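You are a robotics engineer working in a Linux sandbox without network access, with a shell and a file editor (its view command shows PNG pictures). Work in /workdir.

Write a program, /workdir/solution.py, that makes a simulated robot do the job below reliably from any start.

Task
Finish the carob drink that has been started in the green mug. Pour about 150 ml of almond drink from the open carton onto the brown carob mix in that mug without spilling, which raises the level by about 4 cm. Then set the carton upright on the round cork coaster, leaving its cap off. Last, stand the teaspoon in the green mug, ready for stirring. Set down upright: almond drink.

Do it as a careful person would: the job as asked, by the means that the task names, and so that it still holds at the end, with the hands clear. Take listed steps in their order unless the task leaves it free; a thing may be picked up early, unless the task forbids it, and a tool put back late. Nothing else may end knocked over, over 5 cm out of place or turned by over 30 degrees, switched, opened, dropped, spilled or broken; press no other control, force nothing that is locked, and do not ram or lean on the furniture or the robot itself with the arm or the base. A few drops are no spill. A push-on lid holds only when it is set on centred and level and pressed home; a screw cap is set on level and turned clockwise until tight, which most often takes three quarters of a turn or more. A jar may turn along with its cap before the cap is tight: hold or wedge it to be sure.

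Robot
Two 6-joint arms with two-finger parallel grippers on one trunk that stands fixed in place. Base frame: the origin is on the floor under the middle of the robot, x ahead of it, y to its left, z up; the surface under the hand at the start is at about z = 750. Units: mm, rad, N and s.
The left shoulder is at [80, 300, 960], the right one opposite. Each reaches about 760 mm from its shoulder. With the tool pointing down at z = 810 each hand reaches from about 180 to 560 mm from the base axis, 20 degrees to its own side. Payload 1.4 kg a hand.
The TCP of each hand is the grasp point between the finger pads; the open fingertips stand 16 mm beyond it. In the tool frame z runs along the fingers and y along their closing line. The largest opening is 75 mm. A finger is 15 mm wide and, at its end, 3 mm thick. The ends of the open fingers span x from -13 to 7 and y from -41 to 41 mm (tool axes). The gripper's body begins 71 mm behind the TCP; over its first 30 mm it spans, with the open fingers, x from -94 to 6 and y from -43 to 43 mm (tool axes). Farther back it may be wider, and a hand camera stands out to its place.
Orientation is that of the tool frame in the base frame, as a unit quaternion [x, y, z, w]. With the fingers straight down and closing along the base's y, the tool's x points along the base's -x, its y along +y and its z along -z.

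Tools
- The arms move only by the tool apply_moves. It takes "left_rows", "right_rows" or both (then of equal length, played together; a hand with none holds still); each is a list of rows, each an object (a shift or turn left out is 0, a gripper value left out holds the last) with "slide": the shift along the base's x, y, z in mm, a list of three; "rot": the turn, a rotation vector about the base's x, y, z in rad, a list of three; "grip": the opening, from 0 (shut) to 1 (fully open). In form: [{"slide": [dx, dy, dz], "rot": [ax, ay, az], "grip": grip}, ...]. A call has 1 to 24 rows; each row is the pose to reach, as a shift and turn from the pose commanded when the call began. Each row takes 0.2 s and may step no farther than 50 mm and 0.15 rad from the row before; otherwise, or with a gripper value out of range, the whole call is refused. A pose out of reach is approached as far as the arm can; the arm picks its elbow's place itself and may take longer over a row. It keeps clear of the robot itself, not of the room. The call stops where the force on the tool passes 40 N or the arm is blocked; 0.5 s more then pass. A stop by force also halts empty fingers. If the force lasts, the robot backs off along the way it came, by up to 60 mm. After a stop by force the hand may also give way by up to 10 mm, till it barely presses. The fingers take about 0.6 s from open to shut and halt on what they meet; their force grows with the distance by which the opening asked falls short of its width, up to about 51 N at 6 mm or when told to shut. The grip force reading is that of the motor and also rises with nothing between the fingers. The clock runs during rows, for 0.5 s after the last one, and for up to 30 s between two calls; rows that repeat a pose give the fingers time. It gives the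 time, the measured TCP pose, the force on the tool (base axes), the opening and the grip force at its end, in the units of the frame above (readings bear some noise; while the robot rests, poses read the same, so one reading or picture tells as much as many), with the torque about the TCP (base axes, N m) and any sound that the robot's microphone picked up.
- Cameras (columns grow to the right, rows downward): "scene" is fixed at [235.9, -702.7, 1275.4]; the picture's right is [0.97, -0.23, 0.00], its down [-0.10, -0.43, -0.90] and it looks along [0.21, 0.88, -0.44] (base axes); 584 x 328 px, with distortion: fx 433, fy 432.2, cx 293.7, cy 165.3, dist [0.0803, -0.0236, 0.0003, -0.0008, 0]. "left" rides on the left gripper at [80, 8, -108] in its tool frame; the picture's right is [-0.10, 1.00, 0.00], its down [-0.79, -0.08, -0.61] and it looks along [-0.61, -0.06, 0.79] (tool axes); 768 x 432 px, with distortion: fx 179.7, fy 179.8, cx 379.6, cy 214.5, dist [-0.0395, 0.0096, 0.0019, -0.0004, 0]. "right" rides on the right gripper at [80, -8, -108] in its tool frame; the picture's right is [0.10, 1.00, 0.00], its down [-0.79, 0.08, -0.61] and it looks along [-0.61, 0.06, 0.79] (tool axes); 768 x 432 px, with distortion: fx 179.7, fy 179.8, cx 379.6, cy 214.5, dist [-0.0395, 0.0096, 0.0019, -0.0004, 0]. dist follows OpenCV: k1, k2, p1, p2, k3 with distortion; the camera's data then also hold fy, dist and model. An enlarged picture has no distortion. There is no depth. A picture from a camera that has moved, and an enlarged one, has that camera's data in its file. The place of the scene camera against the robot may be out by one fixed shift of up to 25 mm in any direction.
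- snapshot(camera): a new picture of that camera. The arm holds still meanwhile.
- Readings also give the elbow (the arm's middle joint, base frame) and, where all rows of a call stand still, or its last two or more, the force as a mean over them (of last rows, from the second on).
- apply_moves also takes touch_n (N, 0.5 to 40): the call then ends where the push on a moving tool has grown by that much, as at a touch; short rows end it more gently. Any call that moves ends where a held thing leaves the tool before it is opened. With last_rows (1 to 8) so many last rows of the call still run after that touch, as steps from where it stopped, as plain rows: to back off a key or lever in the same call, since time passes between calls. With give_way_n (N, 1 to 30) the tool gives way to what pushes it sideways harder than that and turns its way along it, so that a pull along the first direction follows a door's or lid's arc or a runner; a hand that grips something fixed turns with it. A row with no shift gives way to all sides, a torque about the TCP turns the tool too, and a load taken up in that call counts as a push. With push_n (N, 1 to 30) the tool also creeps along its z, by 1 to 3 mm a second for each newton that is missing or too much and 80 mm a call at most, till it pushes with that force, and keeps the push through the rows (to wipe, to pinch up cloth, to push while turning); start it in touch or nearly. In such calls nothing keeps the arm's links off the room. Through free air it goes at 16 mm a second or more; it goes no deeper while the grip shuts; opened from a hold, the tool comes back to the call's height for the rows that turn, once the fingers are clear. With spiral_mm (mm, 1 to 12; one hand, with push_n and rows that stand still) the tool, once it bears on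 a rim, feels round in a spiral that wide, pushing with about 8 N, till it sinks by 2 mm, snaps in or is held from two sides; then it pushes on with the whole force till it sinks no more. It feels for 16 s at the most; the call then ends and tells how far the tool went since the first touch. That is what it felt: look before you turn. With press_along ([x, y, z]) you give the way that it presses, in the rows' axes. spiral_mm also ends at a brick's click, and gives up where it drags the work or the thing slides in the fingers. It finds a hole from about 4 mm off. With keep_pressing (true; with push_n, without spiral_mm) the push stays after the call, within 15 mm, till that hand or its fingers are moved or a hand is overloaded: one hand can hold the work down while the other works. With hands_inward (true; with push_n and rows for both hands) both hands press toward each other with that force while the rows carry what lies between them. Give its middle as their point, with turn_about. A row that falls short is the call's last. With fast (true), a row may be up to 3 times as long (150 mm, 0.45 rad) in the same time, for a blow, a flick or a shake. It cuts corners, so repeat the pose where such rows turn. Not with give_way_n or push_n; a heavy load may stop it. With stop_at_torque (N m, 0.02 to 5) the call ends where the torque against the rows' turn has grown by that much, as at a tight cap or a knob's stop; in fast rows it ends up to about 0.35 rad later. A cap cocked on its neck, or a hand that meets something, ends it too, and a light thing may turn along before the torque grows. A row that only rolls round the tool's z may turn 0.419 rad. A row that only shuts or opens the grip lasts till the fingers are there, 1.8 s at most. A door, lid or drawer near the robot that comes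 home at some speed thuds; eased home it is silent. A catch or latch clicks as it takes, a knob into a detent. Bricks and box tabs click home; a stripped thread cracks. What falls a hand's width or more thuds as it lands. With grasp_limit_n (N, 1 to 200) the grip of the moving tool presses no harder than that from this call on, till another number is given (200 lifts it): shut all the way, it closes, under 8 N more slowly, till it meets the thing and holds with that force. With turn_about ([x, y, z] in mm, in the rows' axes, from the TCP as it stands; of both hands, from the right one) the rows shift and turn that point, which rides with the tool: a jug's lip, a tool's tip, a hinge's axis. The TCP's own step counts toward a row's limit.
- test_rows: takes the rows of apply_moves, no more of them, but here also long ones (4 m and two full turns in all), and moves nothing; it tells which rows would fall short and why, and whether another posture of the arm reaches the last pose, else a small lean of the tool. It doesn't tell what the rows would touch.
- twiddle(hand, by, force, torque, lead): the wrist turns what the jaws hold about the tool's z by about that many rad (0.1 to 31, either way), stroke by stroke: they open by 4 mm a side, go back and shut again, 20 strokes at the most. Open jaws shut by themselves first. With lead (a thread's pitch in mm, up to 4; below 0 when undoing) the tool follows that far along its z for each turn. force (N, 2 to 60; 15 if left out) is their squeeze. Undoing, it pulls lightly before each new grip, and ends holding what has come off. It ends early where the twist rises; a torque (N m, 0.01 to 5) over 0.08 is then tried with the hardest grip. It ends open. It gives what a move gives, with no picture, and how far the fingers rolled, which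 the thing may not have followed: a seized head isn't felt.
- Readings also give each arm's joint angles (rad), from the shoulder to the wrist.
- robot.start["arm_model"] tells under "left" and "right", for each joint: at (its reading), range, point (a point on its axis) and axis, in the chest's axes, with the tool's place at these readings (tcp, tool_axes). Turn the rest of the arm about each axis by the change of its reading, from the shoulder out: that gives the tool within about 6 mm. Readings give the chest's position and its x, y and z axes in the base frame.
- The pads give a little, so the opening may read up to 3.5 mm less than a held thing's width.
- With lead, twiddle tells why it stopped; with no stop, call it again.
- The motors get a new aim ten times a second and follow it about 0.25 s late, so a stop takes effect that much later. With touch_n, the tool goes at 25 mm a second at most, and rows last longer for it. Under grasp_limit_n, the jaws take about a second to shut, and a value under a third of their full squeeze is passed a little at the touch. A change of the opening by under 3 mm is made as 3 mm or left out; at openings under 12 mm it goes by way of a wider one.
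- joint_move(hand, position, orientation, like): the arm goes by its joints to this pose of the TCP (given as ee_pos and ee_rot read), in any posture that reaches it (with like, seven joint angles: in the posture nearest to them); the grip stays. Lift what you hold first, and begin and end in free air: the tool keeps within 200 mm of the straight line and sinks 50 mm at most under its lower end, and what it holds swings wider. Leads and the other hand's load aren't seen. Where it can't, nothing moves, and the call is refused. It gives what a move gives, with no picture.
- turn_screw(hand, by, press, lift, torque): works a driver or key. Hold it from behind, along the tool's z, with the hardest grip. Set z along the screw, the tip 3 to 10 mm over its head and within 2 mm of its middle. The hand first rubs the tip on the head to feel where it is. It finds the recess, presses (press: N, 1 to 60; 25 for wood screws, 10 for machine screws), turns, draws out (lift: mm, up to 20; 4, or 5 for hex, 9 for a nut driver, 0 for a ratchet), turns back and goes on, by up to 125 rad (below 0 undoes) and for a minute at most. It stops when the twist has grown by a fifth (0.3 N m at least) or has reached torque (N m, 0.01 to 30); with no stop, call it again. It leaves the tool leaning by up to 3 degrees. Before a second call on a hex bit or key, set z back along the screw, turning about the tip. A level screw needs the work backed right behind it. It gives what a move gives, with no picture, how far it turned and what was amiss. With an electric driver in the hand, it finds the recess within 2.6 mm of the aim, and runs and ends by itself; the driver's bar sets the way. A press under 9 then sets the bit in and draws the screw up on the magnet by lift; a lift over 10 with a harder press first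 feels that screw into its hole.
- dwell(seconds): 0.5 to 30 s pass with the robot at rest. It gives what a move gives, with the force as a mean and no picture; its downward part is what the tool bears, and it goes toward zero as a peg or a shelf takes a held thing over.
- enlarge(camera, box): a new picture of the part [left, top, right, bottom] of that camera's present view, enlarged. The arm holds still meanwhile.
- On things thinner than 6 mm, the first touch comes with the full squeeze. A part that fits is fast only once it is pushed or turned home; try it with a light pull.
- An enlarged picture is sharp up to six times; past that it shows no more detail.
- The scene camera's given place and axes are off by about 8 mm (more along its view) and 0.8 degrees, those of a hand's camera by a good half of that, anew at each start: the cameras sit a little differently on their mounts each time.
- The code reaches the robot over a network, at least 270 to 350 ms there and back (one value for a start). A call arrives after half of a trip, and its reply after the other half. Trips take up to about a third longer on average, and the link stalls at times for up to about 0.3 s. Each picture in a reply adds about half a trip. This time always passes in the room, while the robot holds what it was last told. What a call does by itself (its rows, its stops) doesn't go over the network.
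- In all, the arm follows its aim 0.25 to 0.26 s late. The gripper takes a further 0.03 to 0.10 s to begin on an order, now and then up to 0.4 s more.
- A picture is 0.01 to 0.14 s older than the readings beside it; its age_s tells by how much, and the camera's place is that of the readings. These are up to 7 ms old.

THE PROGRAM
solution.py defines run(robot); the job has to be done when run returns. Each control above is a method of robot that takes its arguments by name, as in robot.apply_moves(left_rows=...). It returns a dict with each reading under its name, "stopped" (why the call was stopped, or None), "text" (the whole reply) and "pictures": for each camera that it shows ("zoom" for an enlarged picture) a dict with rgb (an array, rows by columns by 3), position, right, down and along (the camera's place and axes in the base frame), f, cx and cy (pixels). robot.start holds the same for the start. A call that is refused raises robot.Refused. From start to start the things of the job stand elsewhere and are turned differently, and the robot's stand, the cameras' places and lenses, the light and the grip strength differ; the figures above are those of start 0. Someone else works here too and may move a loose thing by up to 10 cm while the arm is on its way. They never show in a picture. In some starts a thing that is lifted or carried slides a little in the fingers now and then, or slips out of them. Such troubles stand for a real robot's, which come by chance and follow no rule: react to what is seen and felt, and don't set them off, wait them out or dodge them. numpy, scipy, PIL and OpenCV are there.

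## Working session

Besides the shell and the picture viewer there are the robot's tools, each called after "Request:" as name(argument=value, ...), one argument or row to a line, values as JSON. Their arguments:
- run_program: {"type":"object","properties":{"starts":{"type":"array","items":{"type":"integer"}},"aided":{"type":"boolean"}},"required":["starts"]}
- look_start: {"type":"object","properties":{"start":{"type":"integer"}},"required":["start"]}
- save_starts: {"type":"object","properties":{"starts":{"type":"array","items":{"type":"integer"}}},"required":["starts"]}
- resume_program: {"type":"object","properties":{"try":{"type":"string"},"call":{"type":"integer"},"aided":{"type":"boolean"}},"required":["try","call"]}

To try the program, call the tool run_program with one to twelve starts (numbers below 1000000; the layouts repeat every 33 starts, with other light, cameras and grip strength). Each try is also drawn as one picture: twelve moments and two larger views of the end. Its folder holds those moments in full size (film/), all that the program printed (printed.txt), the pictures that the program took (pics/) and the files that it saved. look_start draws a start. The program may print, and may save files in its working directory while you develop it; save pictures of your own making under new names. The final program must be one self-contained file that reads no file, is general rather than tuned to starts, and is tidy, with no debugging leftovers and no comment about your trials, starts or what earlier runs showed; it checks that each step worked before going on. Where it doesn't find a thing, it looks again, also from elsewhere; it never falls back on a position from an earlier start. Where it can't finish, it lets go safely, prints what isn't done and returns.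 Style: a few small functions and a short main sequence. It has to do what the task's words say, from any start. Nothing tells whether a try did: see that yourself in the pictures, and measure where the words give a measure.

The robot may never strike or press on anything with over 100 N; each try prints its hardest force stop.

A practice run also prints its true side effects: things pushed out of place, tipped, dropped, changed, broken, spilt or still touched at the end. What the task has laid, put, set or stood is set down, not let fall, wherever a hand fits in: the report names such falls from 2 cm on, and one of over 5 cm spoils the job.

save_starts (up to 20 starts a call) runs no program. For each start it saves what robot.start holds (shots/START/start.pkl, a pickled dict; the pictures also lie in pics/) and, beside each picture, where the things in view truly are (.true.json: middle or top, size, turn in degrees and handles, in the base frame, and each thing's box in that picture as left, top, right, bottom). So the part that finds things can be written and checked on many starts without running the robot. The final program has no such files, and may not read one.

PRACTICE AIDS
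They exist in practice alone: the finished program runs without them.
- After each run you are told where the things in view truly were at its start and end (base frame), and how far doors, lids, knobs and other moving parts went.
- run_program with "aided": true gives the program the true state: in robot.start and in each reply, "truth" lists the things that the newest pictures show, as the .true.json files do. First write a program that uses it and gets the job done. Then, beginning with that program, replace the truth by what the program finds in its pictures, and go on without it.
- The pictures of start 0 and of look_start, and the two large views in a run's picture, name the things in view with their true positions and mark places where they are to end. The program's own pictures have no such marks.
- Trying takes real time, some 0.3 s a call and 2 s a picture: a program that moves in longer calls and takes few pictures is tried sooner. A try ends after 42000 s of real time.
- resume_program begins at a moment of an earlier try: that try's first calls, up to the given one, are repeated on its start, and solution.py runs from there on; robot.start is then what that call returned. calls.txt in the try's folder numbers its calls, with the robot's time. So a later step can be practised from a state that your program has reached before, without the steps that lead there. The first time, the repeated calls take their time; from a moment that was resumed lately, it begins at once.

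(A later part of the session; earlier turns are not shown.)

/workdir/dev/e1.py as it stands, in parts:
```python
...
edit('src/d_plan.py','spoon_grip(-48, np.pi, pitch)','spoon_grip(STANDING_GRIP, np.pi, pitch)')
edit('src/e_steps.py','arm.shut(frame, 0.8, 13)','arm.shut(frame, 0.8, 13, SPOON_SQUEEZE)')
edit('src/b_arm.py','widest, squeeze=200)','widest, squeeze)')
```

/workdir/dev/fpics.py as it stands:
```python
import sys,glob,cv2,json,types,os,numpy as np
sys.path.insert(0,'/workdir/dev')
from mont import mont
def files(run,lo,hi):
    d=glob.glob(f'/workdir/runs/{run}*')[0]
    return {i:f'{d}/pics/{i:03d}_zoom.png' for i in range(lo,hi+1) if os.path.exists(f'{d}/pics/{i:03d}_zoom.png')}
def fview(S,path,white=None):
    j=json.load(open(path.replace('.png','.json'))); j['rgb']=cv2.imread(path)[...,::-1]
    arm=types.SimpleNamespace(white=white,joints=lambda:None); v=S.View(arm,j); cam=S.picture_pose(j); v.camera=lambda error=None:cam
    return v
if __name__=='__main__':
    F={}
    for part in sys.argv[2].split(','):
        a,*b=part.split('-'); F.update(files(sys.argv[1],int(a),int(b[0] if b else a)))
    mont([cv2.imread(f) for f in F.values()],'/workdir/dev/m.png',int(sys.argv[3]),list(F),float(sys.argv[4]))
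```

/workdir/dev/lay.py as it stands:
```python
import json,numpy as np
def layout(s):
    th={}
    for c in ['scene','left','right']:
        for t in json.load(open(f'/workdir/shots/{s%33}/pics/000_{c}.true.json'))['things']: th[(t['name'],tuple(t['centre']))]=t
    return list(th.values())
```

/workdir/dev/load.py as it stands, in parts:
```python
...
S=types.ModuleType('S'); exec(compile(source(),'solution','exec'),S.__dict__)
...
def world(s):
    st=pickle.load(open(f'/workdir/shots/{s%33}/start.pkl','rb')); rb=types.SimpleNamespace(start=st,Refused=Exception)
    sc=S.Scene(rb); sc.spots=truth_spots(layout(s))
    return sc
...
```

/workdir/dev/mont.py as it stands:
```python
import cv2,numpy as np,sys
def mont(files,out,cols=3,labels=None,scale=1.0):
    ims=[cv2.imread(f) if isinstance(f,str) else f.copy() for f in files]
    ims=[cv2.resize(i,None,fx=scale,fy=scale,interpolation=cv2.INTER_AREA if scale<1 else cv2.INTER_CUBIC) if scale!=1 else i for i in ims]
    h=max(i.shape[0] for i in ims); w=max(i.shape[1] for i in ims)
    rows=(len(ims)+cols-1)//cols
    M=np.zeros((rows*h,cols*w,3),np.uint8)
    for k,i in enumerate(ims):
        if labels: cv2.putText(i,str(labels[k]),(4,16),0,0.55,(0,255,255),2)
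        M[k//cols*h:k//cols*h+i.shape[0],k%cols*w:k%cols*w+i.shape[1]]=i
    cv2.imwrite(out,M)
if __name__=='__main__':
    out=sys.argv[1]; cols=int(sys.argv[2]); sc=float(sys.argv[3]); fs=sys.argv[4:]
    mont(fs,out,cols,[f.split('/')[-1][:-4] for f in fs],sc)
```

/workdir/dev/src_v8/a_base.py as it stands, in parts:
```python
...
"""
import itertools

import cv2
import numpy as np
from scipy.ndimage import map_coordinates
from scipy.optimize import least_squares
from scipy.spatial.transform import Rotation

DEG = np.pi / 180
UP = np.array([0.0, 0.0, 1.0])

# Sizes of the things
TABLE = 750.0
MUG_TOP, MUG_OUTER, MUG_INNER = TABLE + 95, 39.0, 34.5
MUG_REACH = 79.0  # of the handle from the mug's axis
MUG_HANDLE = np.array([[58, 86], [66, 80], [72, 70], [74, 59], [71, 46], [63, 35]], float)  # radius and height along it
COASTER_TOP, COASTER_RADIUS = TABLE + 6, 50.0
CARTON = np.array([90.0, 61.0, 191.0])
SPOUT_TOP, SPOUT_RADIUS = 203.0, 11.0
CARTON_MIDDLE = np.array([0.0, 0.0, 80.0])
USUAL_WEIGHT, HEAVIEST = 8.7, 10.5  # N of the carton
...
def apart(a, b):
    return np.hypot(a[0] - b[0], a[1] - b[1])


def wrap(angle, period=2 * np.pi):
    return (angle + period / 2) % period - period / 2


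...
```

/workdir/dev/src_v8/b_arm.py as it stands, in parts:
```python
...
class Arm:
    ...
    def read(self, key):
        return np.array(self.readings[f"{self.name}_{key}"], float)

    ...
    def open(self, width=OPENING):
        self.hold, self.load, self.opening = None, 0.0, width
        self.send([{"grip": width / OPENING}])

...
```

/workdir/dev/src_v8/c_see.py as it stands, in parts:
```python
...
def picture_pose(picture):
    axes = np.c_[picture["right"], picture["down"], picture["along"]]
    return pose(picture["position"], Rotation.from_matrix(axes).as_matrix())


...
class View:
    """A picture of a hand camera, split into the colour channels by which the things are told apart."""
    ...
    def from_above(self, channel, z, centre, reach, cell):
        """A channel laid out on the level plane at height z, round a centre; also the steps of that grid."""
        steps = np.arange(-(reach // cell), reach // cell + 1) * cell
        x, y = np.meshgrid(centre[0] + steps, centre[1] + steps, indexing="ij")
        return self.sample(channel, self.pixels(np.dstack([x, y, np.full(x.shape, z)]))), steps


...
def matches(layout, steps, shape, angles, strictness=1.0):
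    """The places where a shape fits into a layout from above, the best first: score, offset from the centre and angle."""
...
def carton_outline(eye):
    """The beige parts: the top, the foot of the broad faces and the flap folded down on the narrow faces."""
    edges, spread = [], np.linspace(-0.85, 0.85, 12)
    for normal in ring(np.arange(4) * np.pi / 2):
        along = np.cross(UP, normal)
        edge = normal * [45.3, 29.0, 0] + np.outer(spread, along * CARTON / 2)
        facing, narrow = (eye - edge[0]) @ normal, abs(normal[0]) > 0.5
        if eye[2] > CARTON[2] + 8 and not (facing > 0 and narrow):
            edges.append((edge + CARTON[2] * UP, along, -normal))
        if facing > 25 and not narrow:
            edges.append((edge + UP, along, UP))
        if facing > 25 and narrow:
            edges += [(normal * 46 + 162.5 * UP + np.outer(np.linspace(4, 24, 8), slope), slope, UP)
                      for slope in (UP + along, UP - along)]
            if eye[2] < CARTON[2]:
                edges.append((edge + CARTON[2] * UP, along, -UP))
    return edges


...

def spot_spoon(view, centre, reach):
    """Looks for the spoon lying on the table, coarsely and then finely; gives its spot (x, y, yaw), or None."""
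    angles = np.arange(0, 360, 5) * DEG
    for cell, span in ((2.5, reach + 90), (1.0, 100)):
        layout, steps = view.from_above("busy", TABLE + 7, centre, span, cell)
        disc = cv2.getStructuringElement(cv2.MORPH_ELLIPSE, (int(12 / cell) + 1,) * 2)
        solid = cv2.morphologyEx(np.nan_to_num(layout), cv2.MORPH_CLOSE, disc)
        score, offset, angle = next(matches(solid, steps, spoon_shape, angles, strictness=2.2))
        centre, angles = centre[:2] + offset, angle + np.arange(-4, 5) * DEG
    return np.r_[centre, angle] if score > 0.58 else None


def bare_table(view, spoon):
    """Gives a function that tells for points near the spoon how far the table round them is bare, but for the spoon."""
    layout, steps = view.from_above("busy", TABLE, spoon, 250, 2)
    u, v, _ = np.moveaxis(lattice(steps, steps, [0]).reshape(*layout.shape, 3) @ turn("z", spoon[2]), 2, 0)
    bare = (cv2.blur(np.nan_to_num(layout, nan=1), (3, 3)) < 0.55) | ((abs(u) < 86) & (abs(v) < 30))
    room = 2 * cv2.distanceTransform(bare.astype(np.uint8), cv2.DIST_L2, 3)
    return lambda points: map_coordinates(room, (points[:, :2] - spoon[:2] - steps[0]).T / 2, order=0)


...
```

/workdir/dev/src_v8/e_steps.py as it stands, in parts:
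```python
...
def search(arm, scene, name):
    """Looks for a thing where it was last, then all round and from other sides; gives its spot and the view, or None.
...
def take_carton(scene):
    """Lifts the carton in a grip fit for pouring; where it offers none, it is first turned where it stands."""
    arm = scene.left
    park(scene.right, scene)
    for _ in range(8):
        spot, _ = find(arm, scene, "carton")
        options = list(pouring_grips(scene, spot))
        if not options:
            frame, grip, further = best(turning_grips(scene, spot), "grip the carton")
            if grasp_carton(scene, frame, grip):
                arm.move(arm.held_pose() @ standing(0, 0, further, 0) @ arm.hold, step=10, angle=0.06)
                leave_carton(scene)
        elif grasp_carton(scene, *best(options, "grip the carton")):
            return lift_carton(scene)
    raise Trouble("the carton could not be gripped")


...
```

```bash
cd /workdir/dev; cat > t_e3.py <<'E'
# dataset of views: small (busy, light, camera, lens)
from load import *
from fpics import *
D=[]
def add(tag,pic):
    cam=S.picture_pose(pic)
    if cam[2,3]<900 or cam[2,2]>-0.3: return
    arm=types.SimpleNamespace(white=np.zeros(3),joints=lambda:None); v=S.View(arm,pic)
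    c=(cam[:3,3]+cam[:3,2]*(750-cam[2,3])/cam[2,2])
    D.append((tag,np.uint8(v.channels['busy']*255),np.uint8(np.exp(v.channels['light']).clip(0,255)),cam,{k:pic[k] for k in('f','cx','cy')}))
for f in sorted(glob.glob('/workdir/runs/*/log.pkl')):
    try: log=pickle.load(open(f,'rb'))
    except Exception as e: print(f,e); continue
    for i,e in enumerate(log):
        if e[0]=='enlarge' and e[1]['camera']=='right': add((f.split('/')[3],i),e[2]['pictures']['zoom'])
for run,lo,hi in (('058_start391',112,330),('058_start392',0,999),('058_start394',0,999),('058_start400',0,999)):
    for i,f in files(run,lo,hi).items():
        j=json.load(open(f[:-3]+'json')); j['rgb']=cv2.imread(f)[...,::-1]
        if j['position'][1]<60 or run.endswith('391'): add((run,i),j)
pickle.dump(D,open('/tmp/sv.pkl','wb')); print(len(D))
E
python3 t_e3.py
cat > t_e4.py <<'E'
from load import *
from fpics import *
from multiprocessing import Pool
D=pickle.load(open('/tmp/sv.pkl','rb'))
def mk(d):
    v=S.View.__new__(S.View); v.channels={'busy':d[1]/np.float32(255),'light':np.float32(d[2])}; v.lens=d[4]; v.camera=lambda e=None:d[3]; return v
def on_table(solid,cell):
    count,labels,stats,_=cv2.connectedComponentsWithStats(np.uint8(solid<0.5),connectivity=4)
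    mask=np.zeros(solid.shape,np.uint8)
    for i in np.nonzero(stats[1:,cv2.CC_STAT_AREA]*cell**2>6000)[0]+1:
        cv2.fillConvexPoly(mask,cv2.convexHull(cv2.findNonZero(np.uint8(labels==i))),1)
    return mask
def spot(view,centre,reach,new):
    angles=np.arange(0,360,5)*S.DEG
    for cell,span in ((2.5,reach+90),(1.0,100)):
        layout,steps=view.from_above('busy',757,centre,span,cell)
        disc=cv2.getStructuringElement(cv2.MORPH_ELLIPSE,(int(12/cell)+1,)*2)
        solid=cv2.morphologyEx(np.nan_to_num(layout),cv2.MORPH_CLOSE,disc)
        if new: solid=solid*on_table(np.where(np.isnan(layout),1,solid),cell)
        score,offset,angle=next(S.matches(solid,steps,S.spoon_shape,angles,strictness=2.2))
        centre,angles=centre[:2]+offset,angle+np.arange(-4,5)*S.DEG
    return np.r_[centre,np.degrees(angle),score]
def centre(d):
    cam=d[3]; c=(cam[:3,3]+cam[:3,2]*(750-cam[2,3])/cam[2,2]); return c[:2] if not d[0][0].endswith('391') else np.array([380,-160.])
def one(i): v=mk(D[i]); return [spot(v,centre(D[i]),130,n) for n in (0,1)]
if __name__=='__main__':
    R=np.array(Pool(2).map(one,range(len(D)))); pickle.dump(R,open('/tmp/sr.pkl','wb'))
    np.set_printoptions(precision=2,suppress=True,linewidth=200)
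    old,new=R[:,0,3]>0.58,R[:,1,3]>0.58; print(len(R),'both',(old&new).sum(),'old only',(old&~new).sum(),'new only',(new&~old).sum())
    for i in np.nonzero((old!=new)|(old&(np.hypot(*(R[:,0,:2]-R[:,1,:2]).T)>4)))[0]: print(i,D[i][0],R[i,0],R[i,1])
E
time python3 t_e4.py
```

```text
314
314 both 39 old only 3 new only 37
12 ('013_start4', 37) [339.68 393.92 277.     0.58] [484.68  92.42  71.     0.31]
18 ('013_start4', 85) [ 514.04 -270.92  137.      0.52] [ 592.54 -263.92  348.      0.72]
105 ('058_start391', 117) [ 359.  -151.5  143.     0.5] [ 362.   -153.5   142.      0.89]
107 ('058_start391', 122) [ 360.   -152.5   144.      0.58] [ 360.5  -150.5   141.      0.84]
109 ('058_start391', 127) [ 302.5  -176.     80.      0.53] [ 361.5  -151.5   142.      0.89]
111 ('058_start391', 131) [ 356.   -150.    145.      0.59] [545.   -35.   350.     0.49]
117 ('058_start391', 145) [ 359.   -153.5   146.      0.45] [ 359.   -151.5   143.      0.87]
120 ('058_start391', 152) [ 354.  -148.   144.     0.6] [ 361.   -153.    144.      0.85]
121 ('058_start391', 154) [ 359.5  -162.    146.      0.47] [ 356.5  -160.    146.      0.85]
122 ('058_start391', 158) [ 352.5  -148.5   145.      0.61] [ 360.5  -152.    143.      0.86]
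126 ('058_start391', 167) [ 361.5  -157.5   145.      0.42] [ 365.   -158.    142.      0.83]
128 ('058_start391', 171) [ 360.   -150.    143.      0.53] [ 361.   -151.    143.      0.89]
134 ('058_start391', 184) [ 349.   -146.5   146.      0.47] [ 360.   -152.5   144.      0.85]
135 ('058_start391', 187) [ 357.5  -159.    139.      0.43] [ 357.   -159.    141.      0.86]
136 ('058_start391', 189) [ 370.   -162.5   309.      0.51] [ 364.   -160.    139.      0.76]
138 ('058_start391', 193) [ 350.   -146.    146.      0.45] [ 360.   -152.    144.      0.86]
141 ('058_start391', 200) [ 348.5  -148.    148.      0.52] [ 358.5  -153.    146.      0.82]
147 ('058_start391', 213) [ 355.5  -151.5   144.      0.57] [ 356.5  -152.5   144.      0.87]
149 ('058_start391', 218) [ 355.5  -151.5   144.      0.66] [ 359.5 -154.5  144.     0.9]
150 ('058_start391', 220) [ 361.5 -162.5  144.     0.4] [ 356.5  -159.5   146.      0.85]
151 ('058_start391', 224) [ 352.5  -147.5   145.      0.61] [ 360.5  -151.5   143.      0.88]
152 ('058_start391', 226) [ 356.   -152.    146.      0.41] [ 361.   -153.    142.      0.88]
154 ('058_start391', 230) [380.     5.5  238.     0.49] [ 358.   -159.    141.      0.84]
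157 ('058_start391', 237) [ 362.5  -152.5   143.      0.55] [ 362.  -152.   143.     0.9]
160 ('058_start391', 243) [ 357.   -151.    143.      0.81] [ 361.  -154.   143.     0.9]
161 ('058_start391', 245) [ 353.   -147.5   144.      0.35] [ 360.   -152.5   144.      0.87]
163 ('058_start391', 250) [ 350.5  -146.5   146.      0.44] [ 360.5  -152.5   144.      0.86]
164 ('058_start391', 252) [ 358.5  -160.    141.      0.51] [ 357.   -159.    141.      0.84]
165 ('058_start391', 254) [396.   -16.5  227.     0.49] [ 363.5  -160.    139.      0.77]
167 ('058_start391', 258) [ 349.   -146.5   146.      0.44] [543.  -30.  357.    0.6]
170 ('058_start391', 265) [ 352.  -149.5  147.     0.6] [546.5  -36.5  350.     0.55]
171 ('058_start391', 267) [ 356.   -152.5   144.      0.53] [ 356.   -152.5   144.      0.84]
173 ('058_start391', 272) [389.   -10.   235.     0.51] [ 357.   -158.    141.      0.83]
178 ('058_start391', 282) [ 361.   -162.5   146.      0.45] [ 356.   -159.5   146.      0.85]
179 ('058_start391', 286) [ 353.   -148.    145.      0.61] [ 361.   -152.    143.      0.86]
182 ('058_start391', 292) [396.5  -23.5  201.     0.41] [ 358.   -159.    141.      0.85]
185 ('058_start391', 298) [ 361.5 -152.   143.     0.5] [ 362.   -152.    143.      0.88]
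189 ('058_start391', 307) [ 356.5  -151.5   148.      0.42] [ 360.5  -152.5   144.      0.87]
191 ('058_start391', 311) [ 350.   -146.5   146.      0.46] [ 361.   -152.5   144.      0.86]
192 ('058_start391', 313) [ 286.5  -249.5    90.      0.56] [ 357.   -159.    141.      0.84]
193 ('058_start391', 315) [396.  -16.5 227.    0.5] [ 363.5  -160.    139.      0.77]
195 ('058_start391', 320) [ 351.5 -146.5  146.     0.5] [ 360.5  -152.5   144.      0.86]
198 ('058_start391', 326) [ 350.5  -148.5   147.      0.56] [ 358.5  -153.5   146.      0.81]
200 ('058_start391', 330) [387.5 -12.5 235.    0.5] [ 357.5  -158.5   141.      0.83]
228 ('058_start392', 139) [ 556.53 -132.1   238.      0.42] [657.53  24.9  202.     0.75]
233 ('058_start392', 162) [ 536.5  -232.83   35.      0.6 ] [ 540.5  -229.83   35.      0.87]
310 ('058_start400', 128) [967.28  72.94 217.     0.44] [863.78 135.44 241.     0.59]
real	0m57.038s
user	1m50.334s
sys	0m0.168s
```

```bash
cd /workdir/dev; cat > t_e5.py <<'E'
from t_e4 import *
R=pickle.load(open('/tmp/sr.pkl','rb')); ims=[];names=[]
ids=[int(a) for a in sys.argv[1:]]+[i for i,d in enumerate(D) if d[0][0].endswith('391') and d[0][1] in (138,160,164,180)]
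for i in ids:
    v=mk(D[i]); c=R[i,1,:2] if not D[i][0][0].endswith('391') else np.array([358,-155.])
    L,steps=v.from_above('light',757,c,110,1.0); B,_=v.from_above('busy',757,c,110,1.0)
    solid=cv2.morphologyEx(np.nan_to_num(B),cv2.MORPH_CLOSE,cv2.getStructuringElement(cv2.MORPH_ELLIPSE,(13,13))); m=on_table(np.where(np.isnan(B),1,solid),1)
    im=np.hstack([np.dstack([np.nan_to_num(L)]*3),np.dstack([solid*255,solid*m*255,solid*m*255+60*m])]).clip(0,255).astype(np.uint8); ims.append(im); names.append(f'{i} {R[i,1,3]:.2f}')
mont(ims,'/workdir/dev/m.png',3,names,1.0)
E
python3 t_e5.py 18 228 310 167 170 111 233 12
```

```text
(no output)
```

View /workdir/dev/m.png

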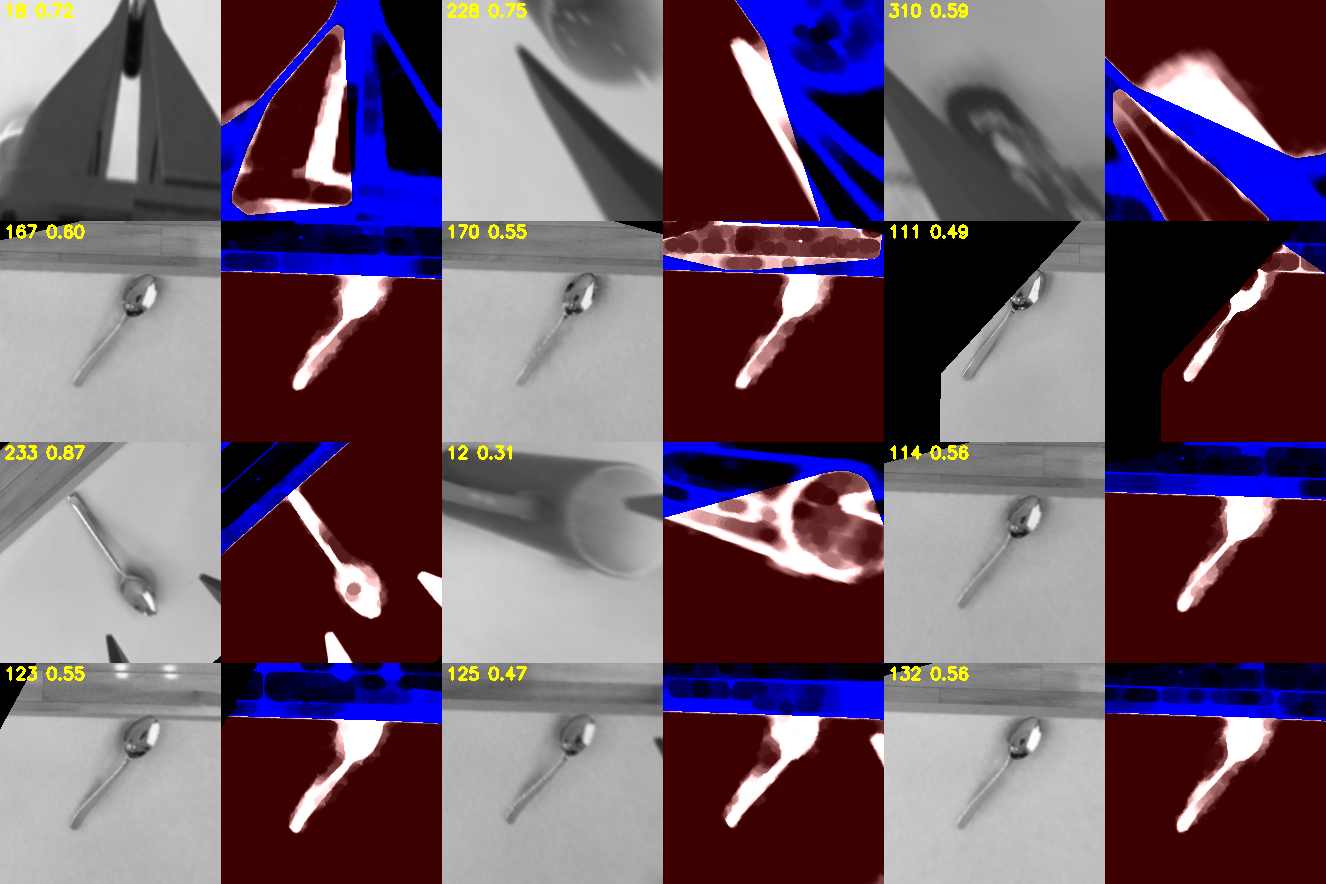

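```bash
cd /workdir/dev; python3 - <<'E'
s=open('t_e4.py').read()
a=s.index('def spot(view'); b=s.index('def centre(d)')
s=s[:a]+'''import itertools
def amid_bare(busy):
    bare=cv2.erode(np.uint8(busy<TH),np.ones((ER,ER)))
    _,labels,stats,_=cv2.connectedComponentsWithStats(bare,connectivity=4)
    inside=np.zeros_like(bare)
    for label in 1+np.nonzero(stats[1:,cv2.CC_STAT_AREA]>0.08*bare.size)[0]:
        cv2.fillConvexPoly(inside,cv2.convexHull(cv2.findNonZero(np.uint8(labels==label))),1)
    return busy*inside
TH,ER,N=eval(os.environ.get('P','0.4,3,3'))
def fits(view,centre,span,cell,angles):
    layout,steps=view.from_above('lying',757,centre,span,cell)
    disc=cv2.getStructuringElement(cv2.MORPH_ELLIPSE,(int(12/cell)+1,)*2)
    solid=cv2.morphologyEx(np.nan_to_num(layout),cv2.MORPH_CLOSE,disc)
    for score,offset,angle in S.matches(solid,steps,S.spoon_shape,angles,strictness=2.2): yield score,centre[:2]+offset,angle
def spot(view,centre,reach,new):
    view.channels['lying']=amid_bare(view.channels['busy']) if new else view.channels['busy']
    rough=itertools.islice(fits(view,centre,reach+90,2.5,np.arange(0,360,5)*S.DEG),N if new else 1)
    score,c,angle=max((next(fits(view,c,100,1.0,a+np.arange(-4,5)*S.DEG)) for _,c,a in rough),key=lambda f:f[0])
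    return np.r_[c,np.degrees(angle),score]
'''+s[b:]
s=s.replace("for i in np.nonzero(","at=(np.hypot(*(R[:,1,:2]-[358,-155]).T)<15)&(abs(R[:,1,2]-143)<8); is391=np.array([d[0][0].endswith('391') for d in D]); print('391 found',(at&new&is391).sum(),'of',is391.sum(),'min',np.sort(R[at&is391,1,3])[:8])\n    for i in np.nonzero(~(at&new&is391)&(").replace(">4)))[0]",">4))))[0]")
open('t_e4.py','w').write(s)
E
time python3 t_e4.py; P=0.4,3,1 python3 t_e4.py
```

```text
  File "/workdir/dev/t_e4.py", line 11
    for i in np.nonzero(~(at&new&is391)&(stats[1:,cv2.CC_STAT_AREA]*cell**2>6000)[0]+1:
                                                                                      ^
SyntaxError: invalid syntax

real	0m0.029s
user	0m0.019s
sys	0m0.009s
  File "/workdir/dev/t_e4.py", line 11
    for i in np.nonzero(~(at&new&is391)&(stats[1:,cv2.CC_STAT_AREA]*cell**2>6000)[0]+1:
                                                                                      ^
SyntaxError: invalid syntax
```

```bash
cd /workdir/dev; python3 - <<'E'
s=open('t_e4.py').read()
a=s.index('def on_table'); b=s.index('import itertools')
s=s[:a]+s[b:]
open('t_e4.py','w').write(s)
E
tail -8 t_e4.py; time python3 t_e4.py; P=0.4,3,1 python3 t_e4.py
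```

```text
    cam=d[3]; c=(cam[:3,3]+cam[:3,2]*(750-cam[2,3])/cam[2,2]); return c[:2] if not d[0][0].endswith('391') else np.array([380,-160.])
def one(i): v=mk(D[i]); return [spot(v,centre(D[i]),130,n) for n in (0,1)]
if __name__=='__main__':
    R=np.array(Pool(2).map(one,range(len(D)))); pickle.dump(R,open('/tmp/sr.pkl','wb'))
    np.set_printoptions(precision=2,suppress=True,linewidth=200)
    old,new=R[:,0,3]>0.58,R[:,1,3]>0.58; print(len(R),'both',(old&new).sum(),'old only',(old&~new).sum(),'new only',(new&~old).sum())
    at=(np.hypot(*(R[:,1,:2]-[358,-155]).T)<15)&(abs(R[:,1,2]-143)<8); is391=np.array([d[0][0].endswith('391') for d in D]); print('391 found',(at&new&is391).sum(),'of',is391.sum(),'min',np.sort(R[at&is391,1,3])[:8])
    for i in np.nonzero(~(at&new&is391)&((old!=new)|(old&(np.hypot(*(R[:,0,:2]-R[:,1,:2]).T)>4))))[0]: print(i,D[i][0],R[i,0],R[i,1])
314 both 42 old only 0 new only 35
391 found 62 of 98 min [0.44 0.47 0.47 0.5  0.52 0.56 0.57 0.6 ]
70 ('053_start389', 12) [1252.35  158.65  116.      0.41] [1121.35  185.15    7.      0.58]
314 both 42 old only 0 new only 35
391 found 62 of 98 min [0.44 0.47 0.47 0.5  0.52 0.53 0.56 0.57]
70 ('053_start389', 12) [1252.35  158.65  116.      0.41] [1121.35  185.15    7.      0.58]
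real	1m12.164s
user	2m19.980s
sys	0m0.252s
```

```bash
cd /workdir/dev; for p in 0.25,3,1 0.4,7,1 0.25,7,1; do echo $p; P=$p python3 t_e4.py; done
```

```text
0.25,3,1
314 both 42 old only 0 new only 46
391 found 73 of 98 min [0.52 0.61 0.61 0.65 0.66 0.67 0.69 0.7 ]
70 ('053_start389', 12) [1252.35  158.65  116.      0.41] [1122.35  185.15    7.      0.59]
233 ('058_start392', 162) [ 536.5  -232.83   35.      0.6 ] [ 543.5  -228.33   35.      0.86]
0.4,7,1
314 both 42 old only 0 new only 47
391 found 73 of 98 min [0.61 0.7  0.71 0.71 0.72 0.74 0.75 0.76]
70 ('053_start389', 12) [1252.35  158.65  116.      0.41] [1122.35  185.15    7.      0.6 ]
126 ('058_start391', 167) [ 361.5  -157.5   145.      0.42] [ 487.5  -131.    193.      0.58]
233 ('058_start392', 162) [ 536.5  -232.83   35.      0.6 ] [ 543.5  -228.33   35.      0.86]
0.25,7,1
314 both 42 old only 0 new only 49
391 found 73 of 98 min [0.6  0.71 0.74 0.75 0.76 0.77 0.77 0.77]
19 ('016_start50', 10) [1302.56   40.83  313.      0.37] [1144.06  109.33  221.      0.58]
70 ('053_start389', 12) [1252.35  158.65  116.      0.41] [1124.35  186.15    7.      0.61]
95 ('055_start389', 12) [1202.38  238.79  307.      0.41] [1121.88  185.29    7.      0.59]
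126 ('058_start391', 167) [ 361.5  -157.5   145.      0.42] [ 486.5 -132.5  195.     0.6]
233 ('058_start392', 162) [ 536.5  -232.83   35.      0.6 ] [ 543.5  -228.33   35.      0.86]
```

```bash
cd /workdir/dev; python3 - <<'E'
import os; os.chdir('/workdir')
p='src/c_see.py'; s=open(p).read()
a=s.index('def spot_spoon'); b=s.index('def bare_table')
s=s[:a]+'''def amid_bare(busy):
    """A busy channel kept only amid large bare areas, which leaves out the table's edge and the floor beyond it."""
    bare = cv2.erode(np.uint8(busy < 0.3), np.ones((5, 5)))
    _, labels, stats, _ = cv2.connectedComponentsWithStats(bare, connectivity=4)
    inside = np.zeros_like(bare)
    for label in 1 + np.nonzero(stats[1:, cv2.CC_STAT_AREA] > 0.08 * bare.size)[0]:
        cv2.fillConvexPoly(inside, cv2.convexHull(cv2.findNonZero(np.uint8(labels == label))), 1)
    return busy * inside


def spot_spoon(view, centre, reach):
    """Looks for the spoon lying on the table, coarsely and then finely; gives its spot (x, y, yaw), or None.

    Within a short reach little else can pass for it, so a poorer match will do there.
    """
    view.channels["lying"], angles = amid_bare(view.channels["busy"]), np.arange(0, 360, 5) * DEG
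    for cell, span in ((2.5, reach + 90), (1.0, 100)):
        layout, steps = view.from_above("lying", TABLE + 7, centre, span, cell)
        disc = cv2.getStructuringElement(cv2.MORPH_ELLIPSE, (int(12 / cell) + 1,) * 2)
        solid = cv2.morphologyEx(np.nan_to_num(layout), cv2.MORPH_CLOSE, disc)
        score, offset, angle = next(matches(solid, steps, spoon_shape, angles, strictness=2.2))
        centre, angles = centre[:2] + offset, angle + np.arange(-4, 5) * DEG
    return np.r_[centre, angle] if score > np.interp(reach, [30, 110], [0.42, 0.58]) else None


'''+s[b:]
open(p,'w').write(s)
p='src/e_steps.py'; s=open(p).read()
old='''    for _ in range(8):
        spot, view = search(arm, scene, "spoon")'''
assert old in s; s=s.replace(old,old.replace('range(8)','range(4)')); open(p,'w').write(s)
E
cat > t_e6.py <<'E'
from t_e4 import *
R=pickle.load(open('/tmp/sr.pkl','rb')); n=0
for i,d in enumerate(D):
    if R[i,0,3]>0.58 or R[i,1,3]>0.7:
        ref=R[i,1]; a=S.spot_spoon(mk(d),ref[:2]+[8,-8],30); n+=1
        if a is None or S.apart(a,ref)>3 or abs(S.wrap(a[2]-np.radians(ref[2])))>0.06: print(i,d[0],ref.round(2),a)
print(n,'close looks checked')
E
python3 t_e6.py
cd /workdir/runs; python3 - <<'E'
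import glob,os,collections
c=collections.defaultdict(list)
for d in sorted(glob.glob('*_start*')):
    r,s=d.split('_start'); s=int(s.split('_')[0])
    if r in('033','044','045','048','051','058'): c[s%33].append(f'{r}:{s}')
for l in range(33): print(l,c[l],end=' | ')
E
cd ../dev; python3 - <<'E'
from load import *
for l in range(33):
    sc=world(l); print(l,sc.spots['spoon'][:2],round(np.degrees(sc.spots['spoon'][2])),end=' | ')
E
```

```text
12 ('013_start4', 37) [339.68 393.92 277.     0.58] [343.67728631 306.41979812   1.51843645]
113 ('058_start391', 136) [ 359.   -151.5   144.      0.88] [ 362.         -153.            2.49582083]
133 ('058_start391', 182) [ 365.5  -154.    144.      0.81] [ 362.5        -152.            2.51327412]
147 ('058_start391', 213) [ 360.   -155.    143.      0.89] [ 353.         -151.5           2.54818071]
190 ('058_start391', 309) [ 364.5  -153.5   144.      0.83] [ 359.         -150.5           2.53072742]
87 close looks checked
0 ['045:231'] | 1 ['033:100', '045:232'] | 2 ['045:233'] | 3 ['045:234'] | 4 ['045:235', '058:400'] | 5 ['045:236'] | 6 ['045:237'] | 7 ['045:238'] | 8 ['033:107', '044:140'] | 9 ['045:240'] | 10 ['044:175'] | 11 ['045:242'] | 12 ['045:243'] | 13 ['045:244'] | 14 ['048:377'] | 15 ['044:213'] | 16 ['033:115', '048:379'] | 17 ['048:380'] | 18 ['048:381'] | 19 ['048:382'] | 20 ['048:383'] | 21 ['048:384'] | 22 ['044:154'] | 23 ['048:386'] | 24 ['033:123', '051:387'] | 25 ['051:388'] | 26 ['051:389'] | 27 ['051:390'] | 28 ['058:391'] | 29 ['058:392'] | 30 ['033:129', '044:228'] | 31 ['058:394'] | 32 ['044:197'] | 0 [382. -81.] -23 | 1 [ 406. -255.] -28 | 2 [ 327. -186.] 31 | 3 [ 601. -215.] 77 | 4 [ 250. -225.] 164 | 5 [ 316. -190.] -131 | 6 [ 349. -109.] 53 | 7 [504. -77.] -123 | 8 [ 359. -100.] 44 | 9 [ 347.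 -174.] -138 | 10 [ 430. -168.] 30 | 11 [332. -94.] -164 | 12 [ 538. -241.] -20 | 13 [ 524. -231.] -137 | 14 [ 515. -173.] -144 | 15 [492. -98.] -164 | 16 [ 450. -149.] 90 | 17 [ 618. -223.] -45 | 18 [ 604. -133.] 37 | 19 [277. -59.] 105 | 20 [ 447. -176.] -123 | 21 [ 313. -229.] -146 | 22 [ 485. -257.] 131 | 23 [ 340. -144.] 70 | 24 [428. -51.] 105 | 25 [ 491. -199.] -156 | 26 [ 370. -293.] 7 | 27 [ 526. -219.] 7 | 28 [ 355. -156.] 148 | 29 [ 495. -199.] 33 | 30 [344. -85.] -161 | 31 [ 345. -164.] 76 | 32 [ 580. -230.] 121 | 
```

```bash
cd /workdir; cat src/[a-y]_*.py > solution.py; python3 dev/lint.py solution.py | grep -v "unused local"; rm -rf dev/src_v9; cp -r src dev/src_v9; python3 - <<'E'
import cv2,numpy as np
ims=[cv2.imread(f'runs/058_start{s}/film.png') for s in (392,394,400)]
cv2.imwrite('dev/m.png',np.vstack([i[620:980] for i in ims]))
E
```

```text
lines 1640 prints 7 open( 1
```

View /workdir/dev/m.png

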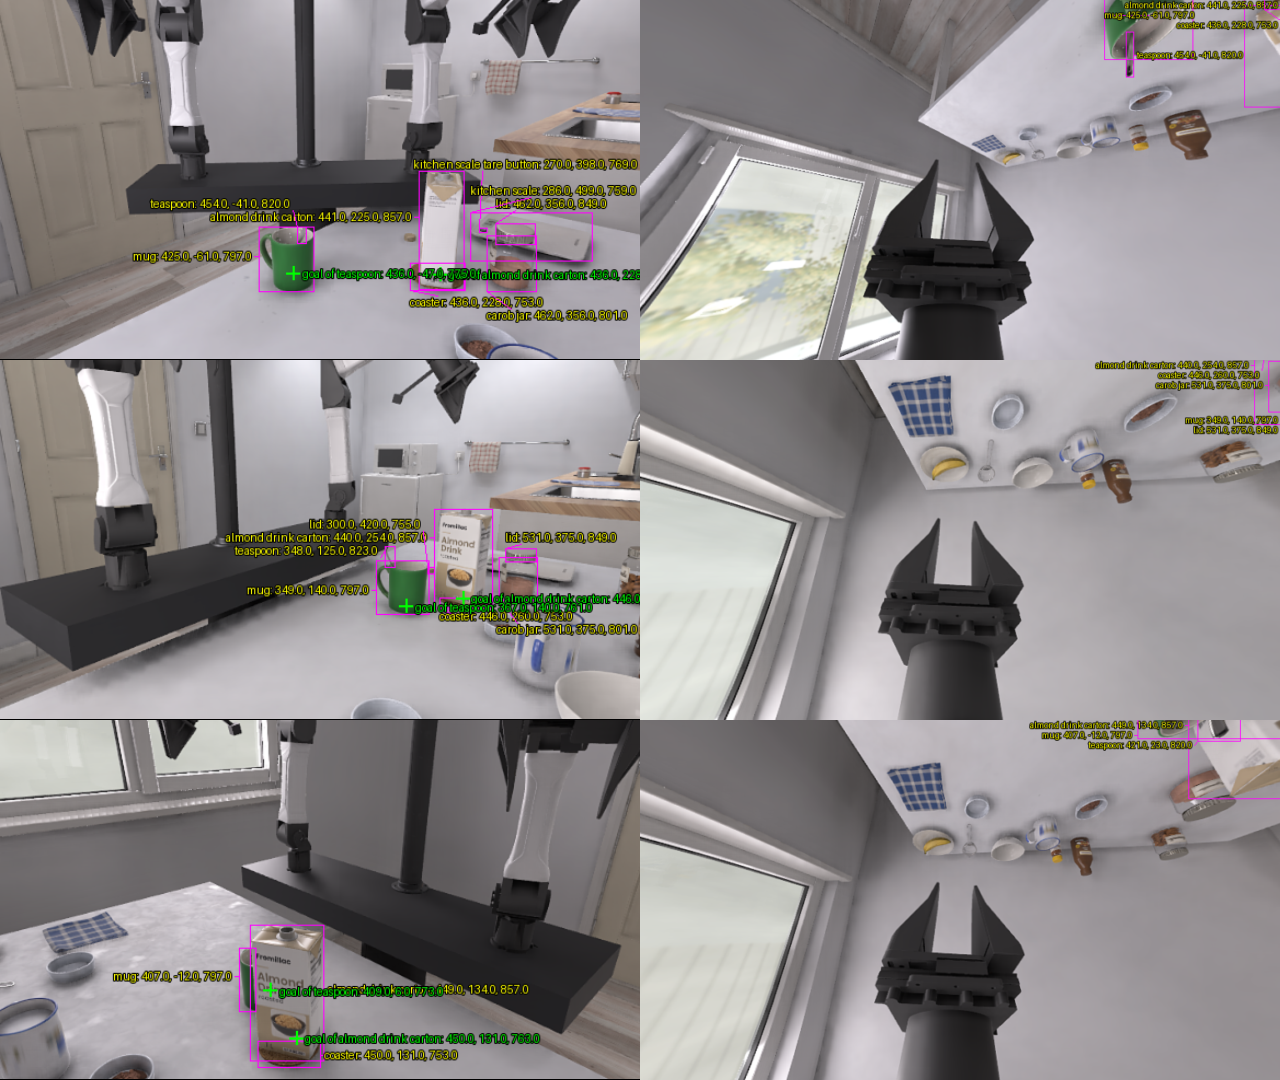

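Request:
run_program(
  starts=[424,401,402,403],
  aided=false,
)

```text
start 424: the program ran to its end; ended at 219 s after 121 calls; force stops 0; side effects: none; picture: runs/059_start424/film.png
truly, at the start (base frame, mm): almond drink carton middle [518.0, 119.0, 851.0], turned -37.0 degrees; mug middle [520.0, -17.0, 797.0], turned -69.0 degrees; coaster middle [659.0, 103.0, 753.0], turned -78.0 degrees; teaspoon middle [355.0, -156.0, 757.0], turned 148.0 degrees; lid middle [500.0, 320.0, 755.0], turned -90.0 degrees; lid middle [748.0, 275.0, 849.0], turned -75.0 degrees; carob jar middle [748.0, 275.0, 801.0], turned -75.0 degrees; small dish middle [748.0, -345.0, 763.0], turned -90.0 degrees; kitchen scale middle [705.0, 500.0, 759.0], turned -87.0 degrees; napkin middle [711.0, -576.0, 752.0], its own corners [[639.0, -491.0, 751.0], [636.0, -503.0, 752.0], [644.0, -500.0, 753.0], [646.0, -499.0, 755.0]], 27% lying open
truly, at the end (base frame, mm): almond drink carton middle [662.0, 102.0, 857.0], turned -17.0 degrees; mug middle [520.0, -17.0, 797.0], turned -69.0 degrees; coaster middle [659.0, 103.0, 753.0], turned -78.0 degrees; teaspoon middle [530.0, 14.0, 821.0], turned -142.0 degrees
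truly, parts that move: syrup bottle flip lid turns from 0 (shut) to 150 (open) degrees: -0 at the start, -0 to -0 on the way, -0 at the end
Done: the level has risen by 38 mm, the carton is on the coaster and the spoon stands in the mug.

start 401: the program ran to its end; ended at 300 s after 179 calls; force stops 0; side effects: none; picture: runs/059_start401/film.png
truly, at the start (base frame, mm): almond drink carton middle [386.0, 223.0, 851.0], turned -44.0 degrees; mug middle [404.0, 10.0, 797.0], turned 71.0 degrees; coaster middle [550.0, 53.0, 753.0], turned -7.0 degrees; teaspoon middle [316.0, -190.0, 757.0], turned -131.0 degrees; lid middle [635.0, 286.0, 849.0], turned -75.0 degrees; carob jar middle [635.0, 286.0, 801.0], turned -75.0 degrees; lid middle [350.0, 370.0, 755.0], turned -90.0 degrees; kitchen scale tare button middle [472.0, 491.0, 769.0], slid to -0.0 (shut 0.0, open 2.0); small dish middle [635.0, -334.0, 763.0], turned -90.0 degrees; kitchen scale middle [555.0, 550.0, 759.0], turned -87.0 degrees; napkin middle [561.0, -526.0, 752.0], its own corners [[489.0, -441.0, 751.0], [486.0, -453.0, 752.0], [494.0, -450.0, 753.0], [496.0, -449.0, 755.0]], 27% lying open; small dish middle [675.0, 51.0, 763.0], turned -90.0 degrees; lid middle [850.0, 441.0, 859.0], turned -82.0 degrees; almonds jar middle [850.0, 441.0, 806.0], turned -82.0 degrees; syrup bottle flip lid middle [875.0, 131.0, 921.0], turned to -0.0 degrees (shut 0.0, open 150.0); syrup bottle middle [875.0, 131.0, 833.0], turned -96.0 degrees
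truly, at the end (base frame, mm): almond drink carton middle [551.0, 45.0, 857.0], turned -26.0 degrees; mug middle [404.0, 10.0, 797.0], turned 71.0 degrees; coaster middle [550.0, 53.0, 753.0], turned -7.0 degrees; teaspoon middle [409.0, 10.0, 820.0], turned -132.0 degrees; lid middle [350.0, 370.0, 755.0], turned -90.0 degrees; kitchen scale tare button middle [472.0, 491.0, 769.0], slid to -0.0 (shut 0.0, open 2.0)
truly, parts that move: kitchen scale tare button slides from 0 (shut) to 2 (open) mm: -0 at the start, -0 to -0 on the way, -0 at the end; syrup bottle flip lid turns from 0 (shut) to 150 (open) degrees: -0 at the start, -0 to -0 on the way, -0 at the end
stand_spoon: the right hand lost what it held
Done: the level has risen by 39 mm, the carton is on the coaster and the spoon stands in the mug.

start 402: the program ran to its end; ended at 268 s after 154 calls; force stops 0; side effects: none; picture: runs/059_start402/film.png
truly, at the start (base frame, mm): almond drink carton middle [448.0, 259.0, 851.0], turned -5.0 degrees; mug middle [457.0, 94.0, 797.0], turned 93.0 degrees; coaster middle [590.0, 229.0, 753.0], turned -94.0 degrees; teaspoon middle [349.0, -109.0, 757.0], turned 53.0 degrees; lid middle [350.0, 420.0, 755.0], turned -90.0 degrees; kitchen scale tare button middle [472.0, 541.0, 769.0], slid to -0.0 (shut 0.0, open 2.0); small dish middle [635.0, -276.0, 763.0], turned -90.0 degrees; napkin middle [561.0, -476.0, 752.0], its own corners [[489.0, -391.0, 751.0], [486.0, -403.0, 752.0], [494.0, -400.0, 753.0], [496.0, -399.0, 755.0]], 27% lying open; kitchen scale middle [555.0, 600.0, 759.0], turned -87.0 degrees; lid middle [635.0, 344.0, 849.0], turned -75.0 degrees; carob jar middle [635.0, 344.0, 801.0], turned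 -75.0 degrees
truly, at the end (base frame, mm): almond drink carton middle [586.0, 227.0, 857.0], turned -6.0 degrees; mug middle [457.0, 94.0, 797.0], turned 93.0 degrees; coaster middle [590.0, 229.0, 753.0], turned -94.0 degrees; teaspoon middle [469.0, 98.0, 824.0], turned -160.0 degrees; lid middle [350.0, 420.0, 755.0], turned -90.0 degrees; kitchen scale tare button middle [472.0, 541.0, 769.0], slid to -0.0 (shut 0.0, open 2.0); lid middle [635.0, 344.0, 849.0], turned -75.0 degrees
truly, parts that move: kitchen scale tare button slides from 0 (shut) to 2 (open) mm: -0 at the start, -0 to -0 on the way, -0 at the end; syrup bottle flip lid turns from 0 (shut) to 150 (open) degrees: -0 at the start, -0 to -0 on the way, -0 at the end
Done: the level has risen by 39 mm, the carton is on the coaster and the spoon stands in the mug.

start 403: the program ran to its end; ended at 268 s after 156 calls; force stops 0; side effects: none; picture: runs/059_start403/film.png
truly, at the start (base frame, mm): almond drink carton middle [432.0, 343.0, 851.0], turned 77.0 degrees; mug middle [400.0, 94.0, 797.0], turned 78.0 degrees; coaster middle [535.0, 215.0, 753.0], turned -159.0 degrees; teaspoon middle [504.0, -77.0, 757.0], turned -123.0 degrees; small dish middle [635.0, -250.0, 763.0], turned -90.0 degrees; kitchen scale tare button middle [472.0, 491.0, 769.0], slid to -0.0 (shut 0.0, open 2.0); lid middle [350.0, 370.0, 755.0], turned -90.0 degrees; napkin middle [561.0, -526.0, 752.0], its own corners [[489.0, -441.0, 751.0], [486.0, -453.0, 752.0], [494.0, -450.0, 753.0], [496.0, -449.0, 755.0]], 27% lying open; kitchen scale middle [555.0, 550.0, 759.0], turned -87.0 degrees; lid middle [635.0, 370.0, 849.0], turned -75.0 degrees
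truly, at the end (base frame, mm): almond drink carton middle [539.0, 218.0, 857.0], turned -10.0 degrees; mug middle [400.0, 94.0, 797.0], turned 78.0 degrees; coaster middle [535.0, 215.0, 753.0], turned -159.0 degrees; teaspoon middle [409.0, 91.0, 820.0], turned -132.0 degrees; lid middle [350.0, 370.0, 755.0], turned -90.0 degrees; kitchen scale tare button middle [472.0, 491.0, 769.0], slid to -0.0 (shut 0.0, open 2.0); lid middle [635.0, 370.0, 849.0], turned -75.0 degrees
truly, parts that move: kitchen scale tare button slides from 0 (shut) to 2 (open) mm: -0 at the start, -0 to -0 on the way, -0 at the end; syrup bottle flip lid turns from 0 (shut) to 150 (open) degrees: -0 at the start, -0 to -0 on the way, -0 at the end
Done: the level has risen by 39 mm, the carton is on the coaster and the spoon stands in the mug.
```

```bash
cd /workdir; cmp solution.py runs/059_start424/solution.py && echo same; cat src/[a-y]_*.py | cmp - solution.py && echo built; for s in 424 401 402 403; do ls runs/059_start$s/pics | wc -l; done; python3 - <<'E'
import cv2,numpy as np
ims=[cv2.imread(f'runs/059_start{s}/film.png') for s in (424,401,402,403)]
cv2.imwrite('dev/m.png',np.vstack([np.hstack([i[620:980,:640] for i in ims[k:k+2]]) for k in (0,2)]))
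E
```

```text
same
built
102
122
118
116
```

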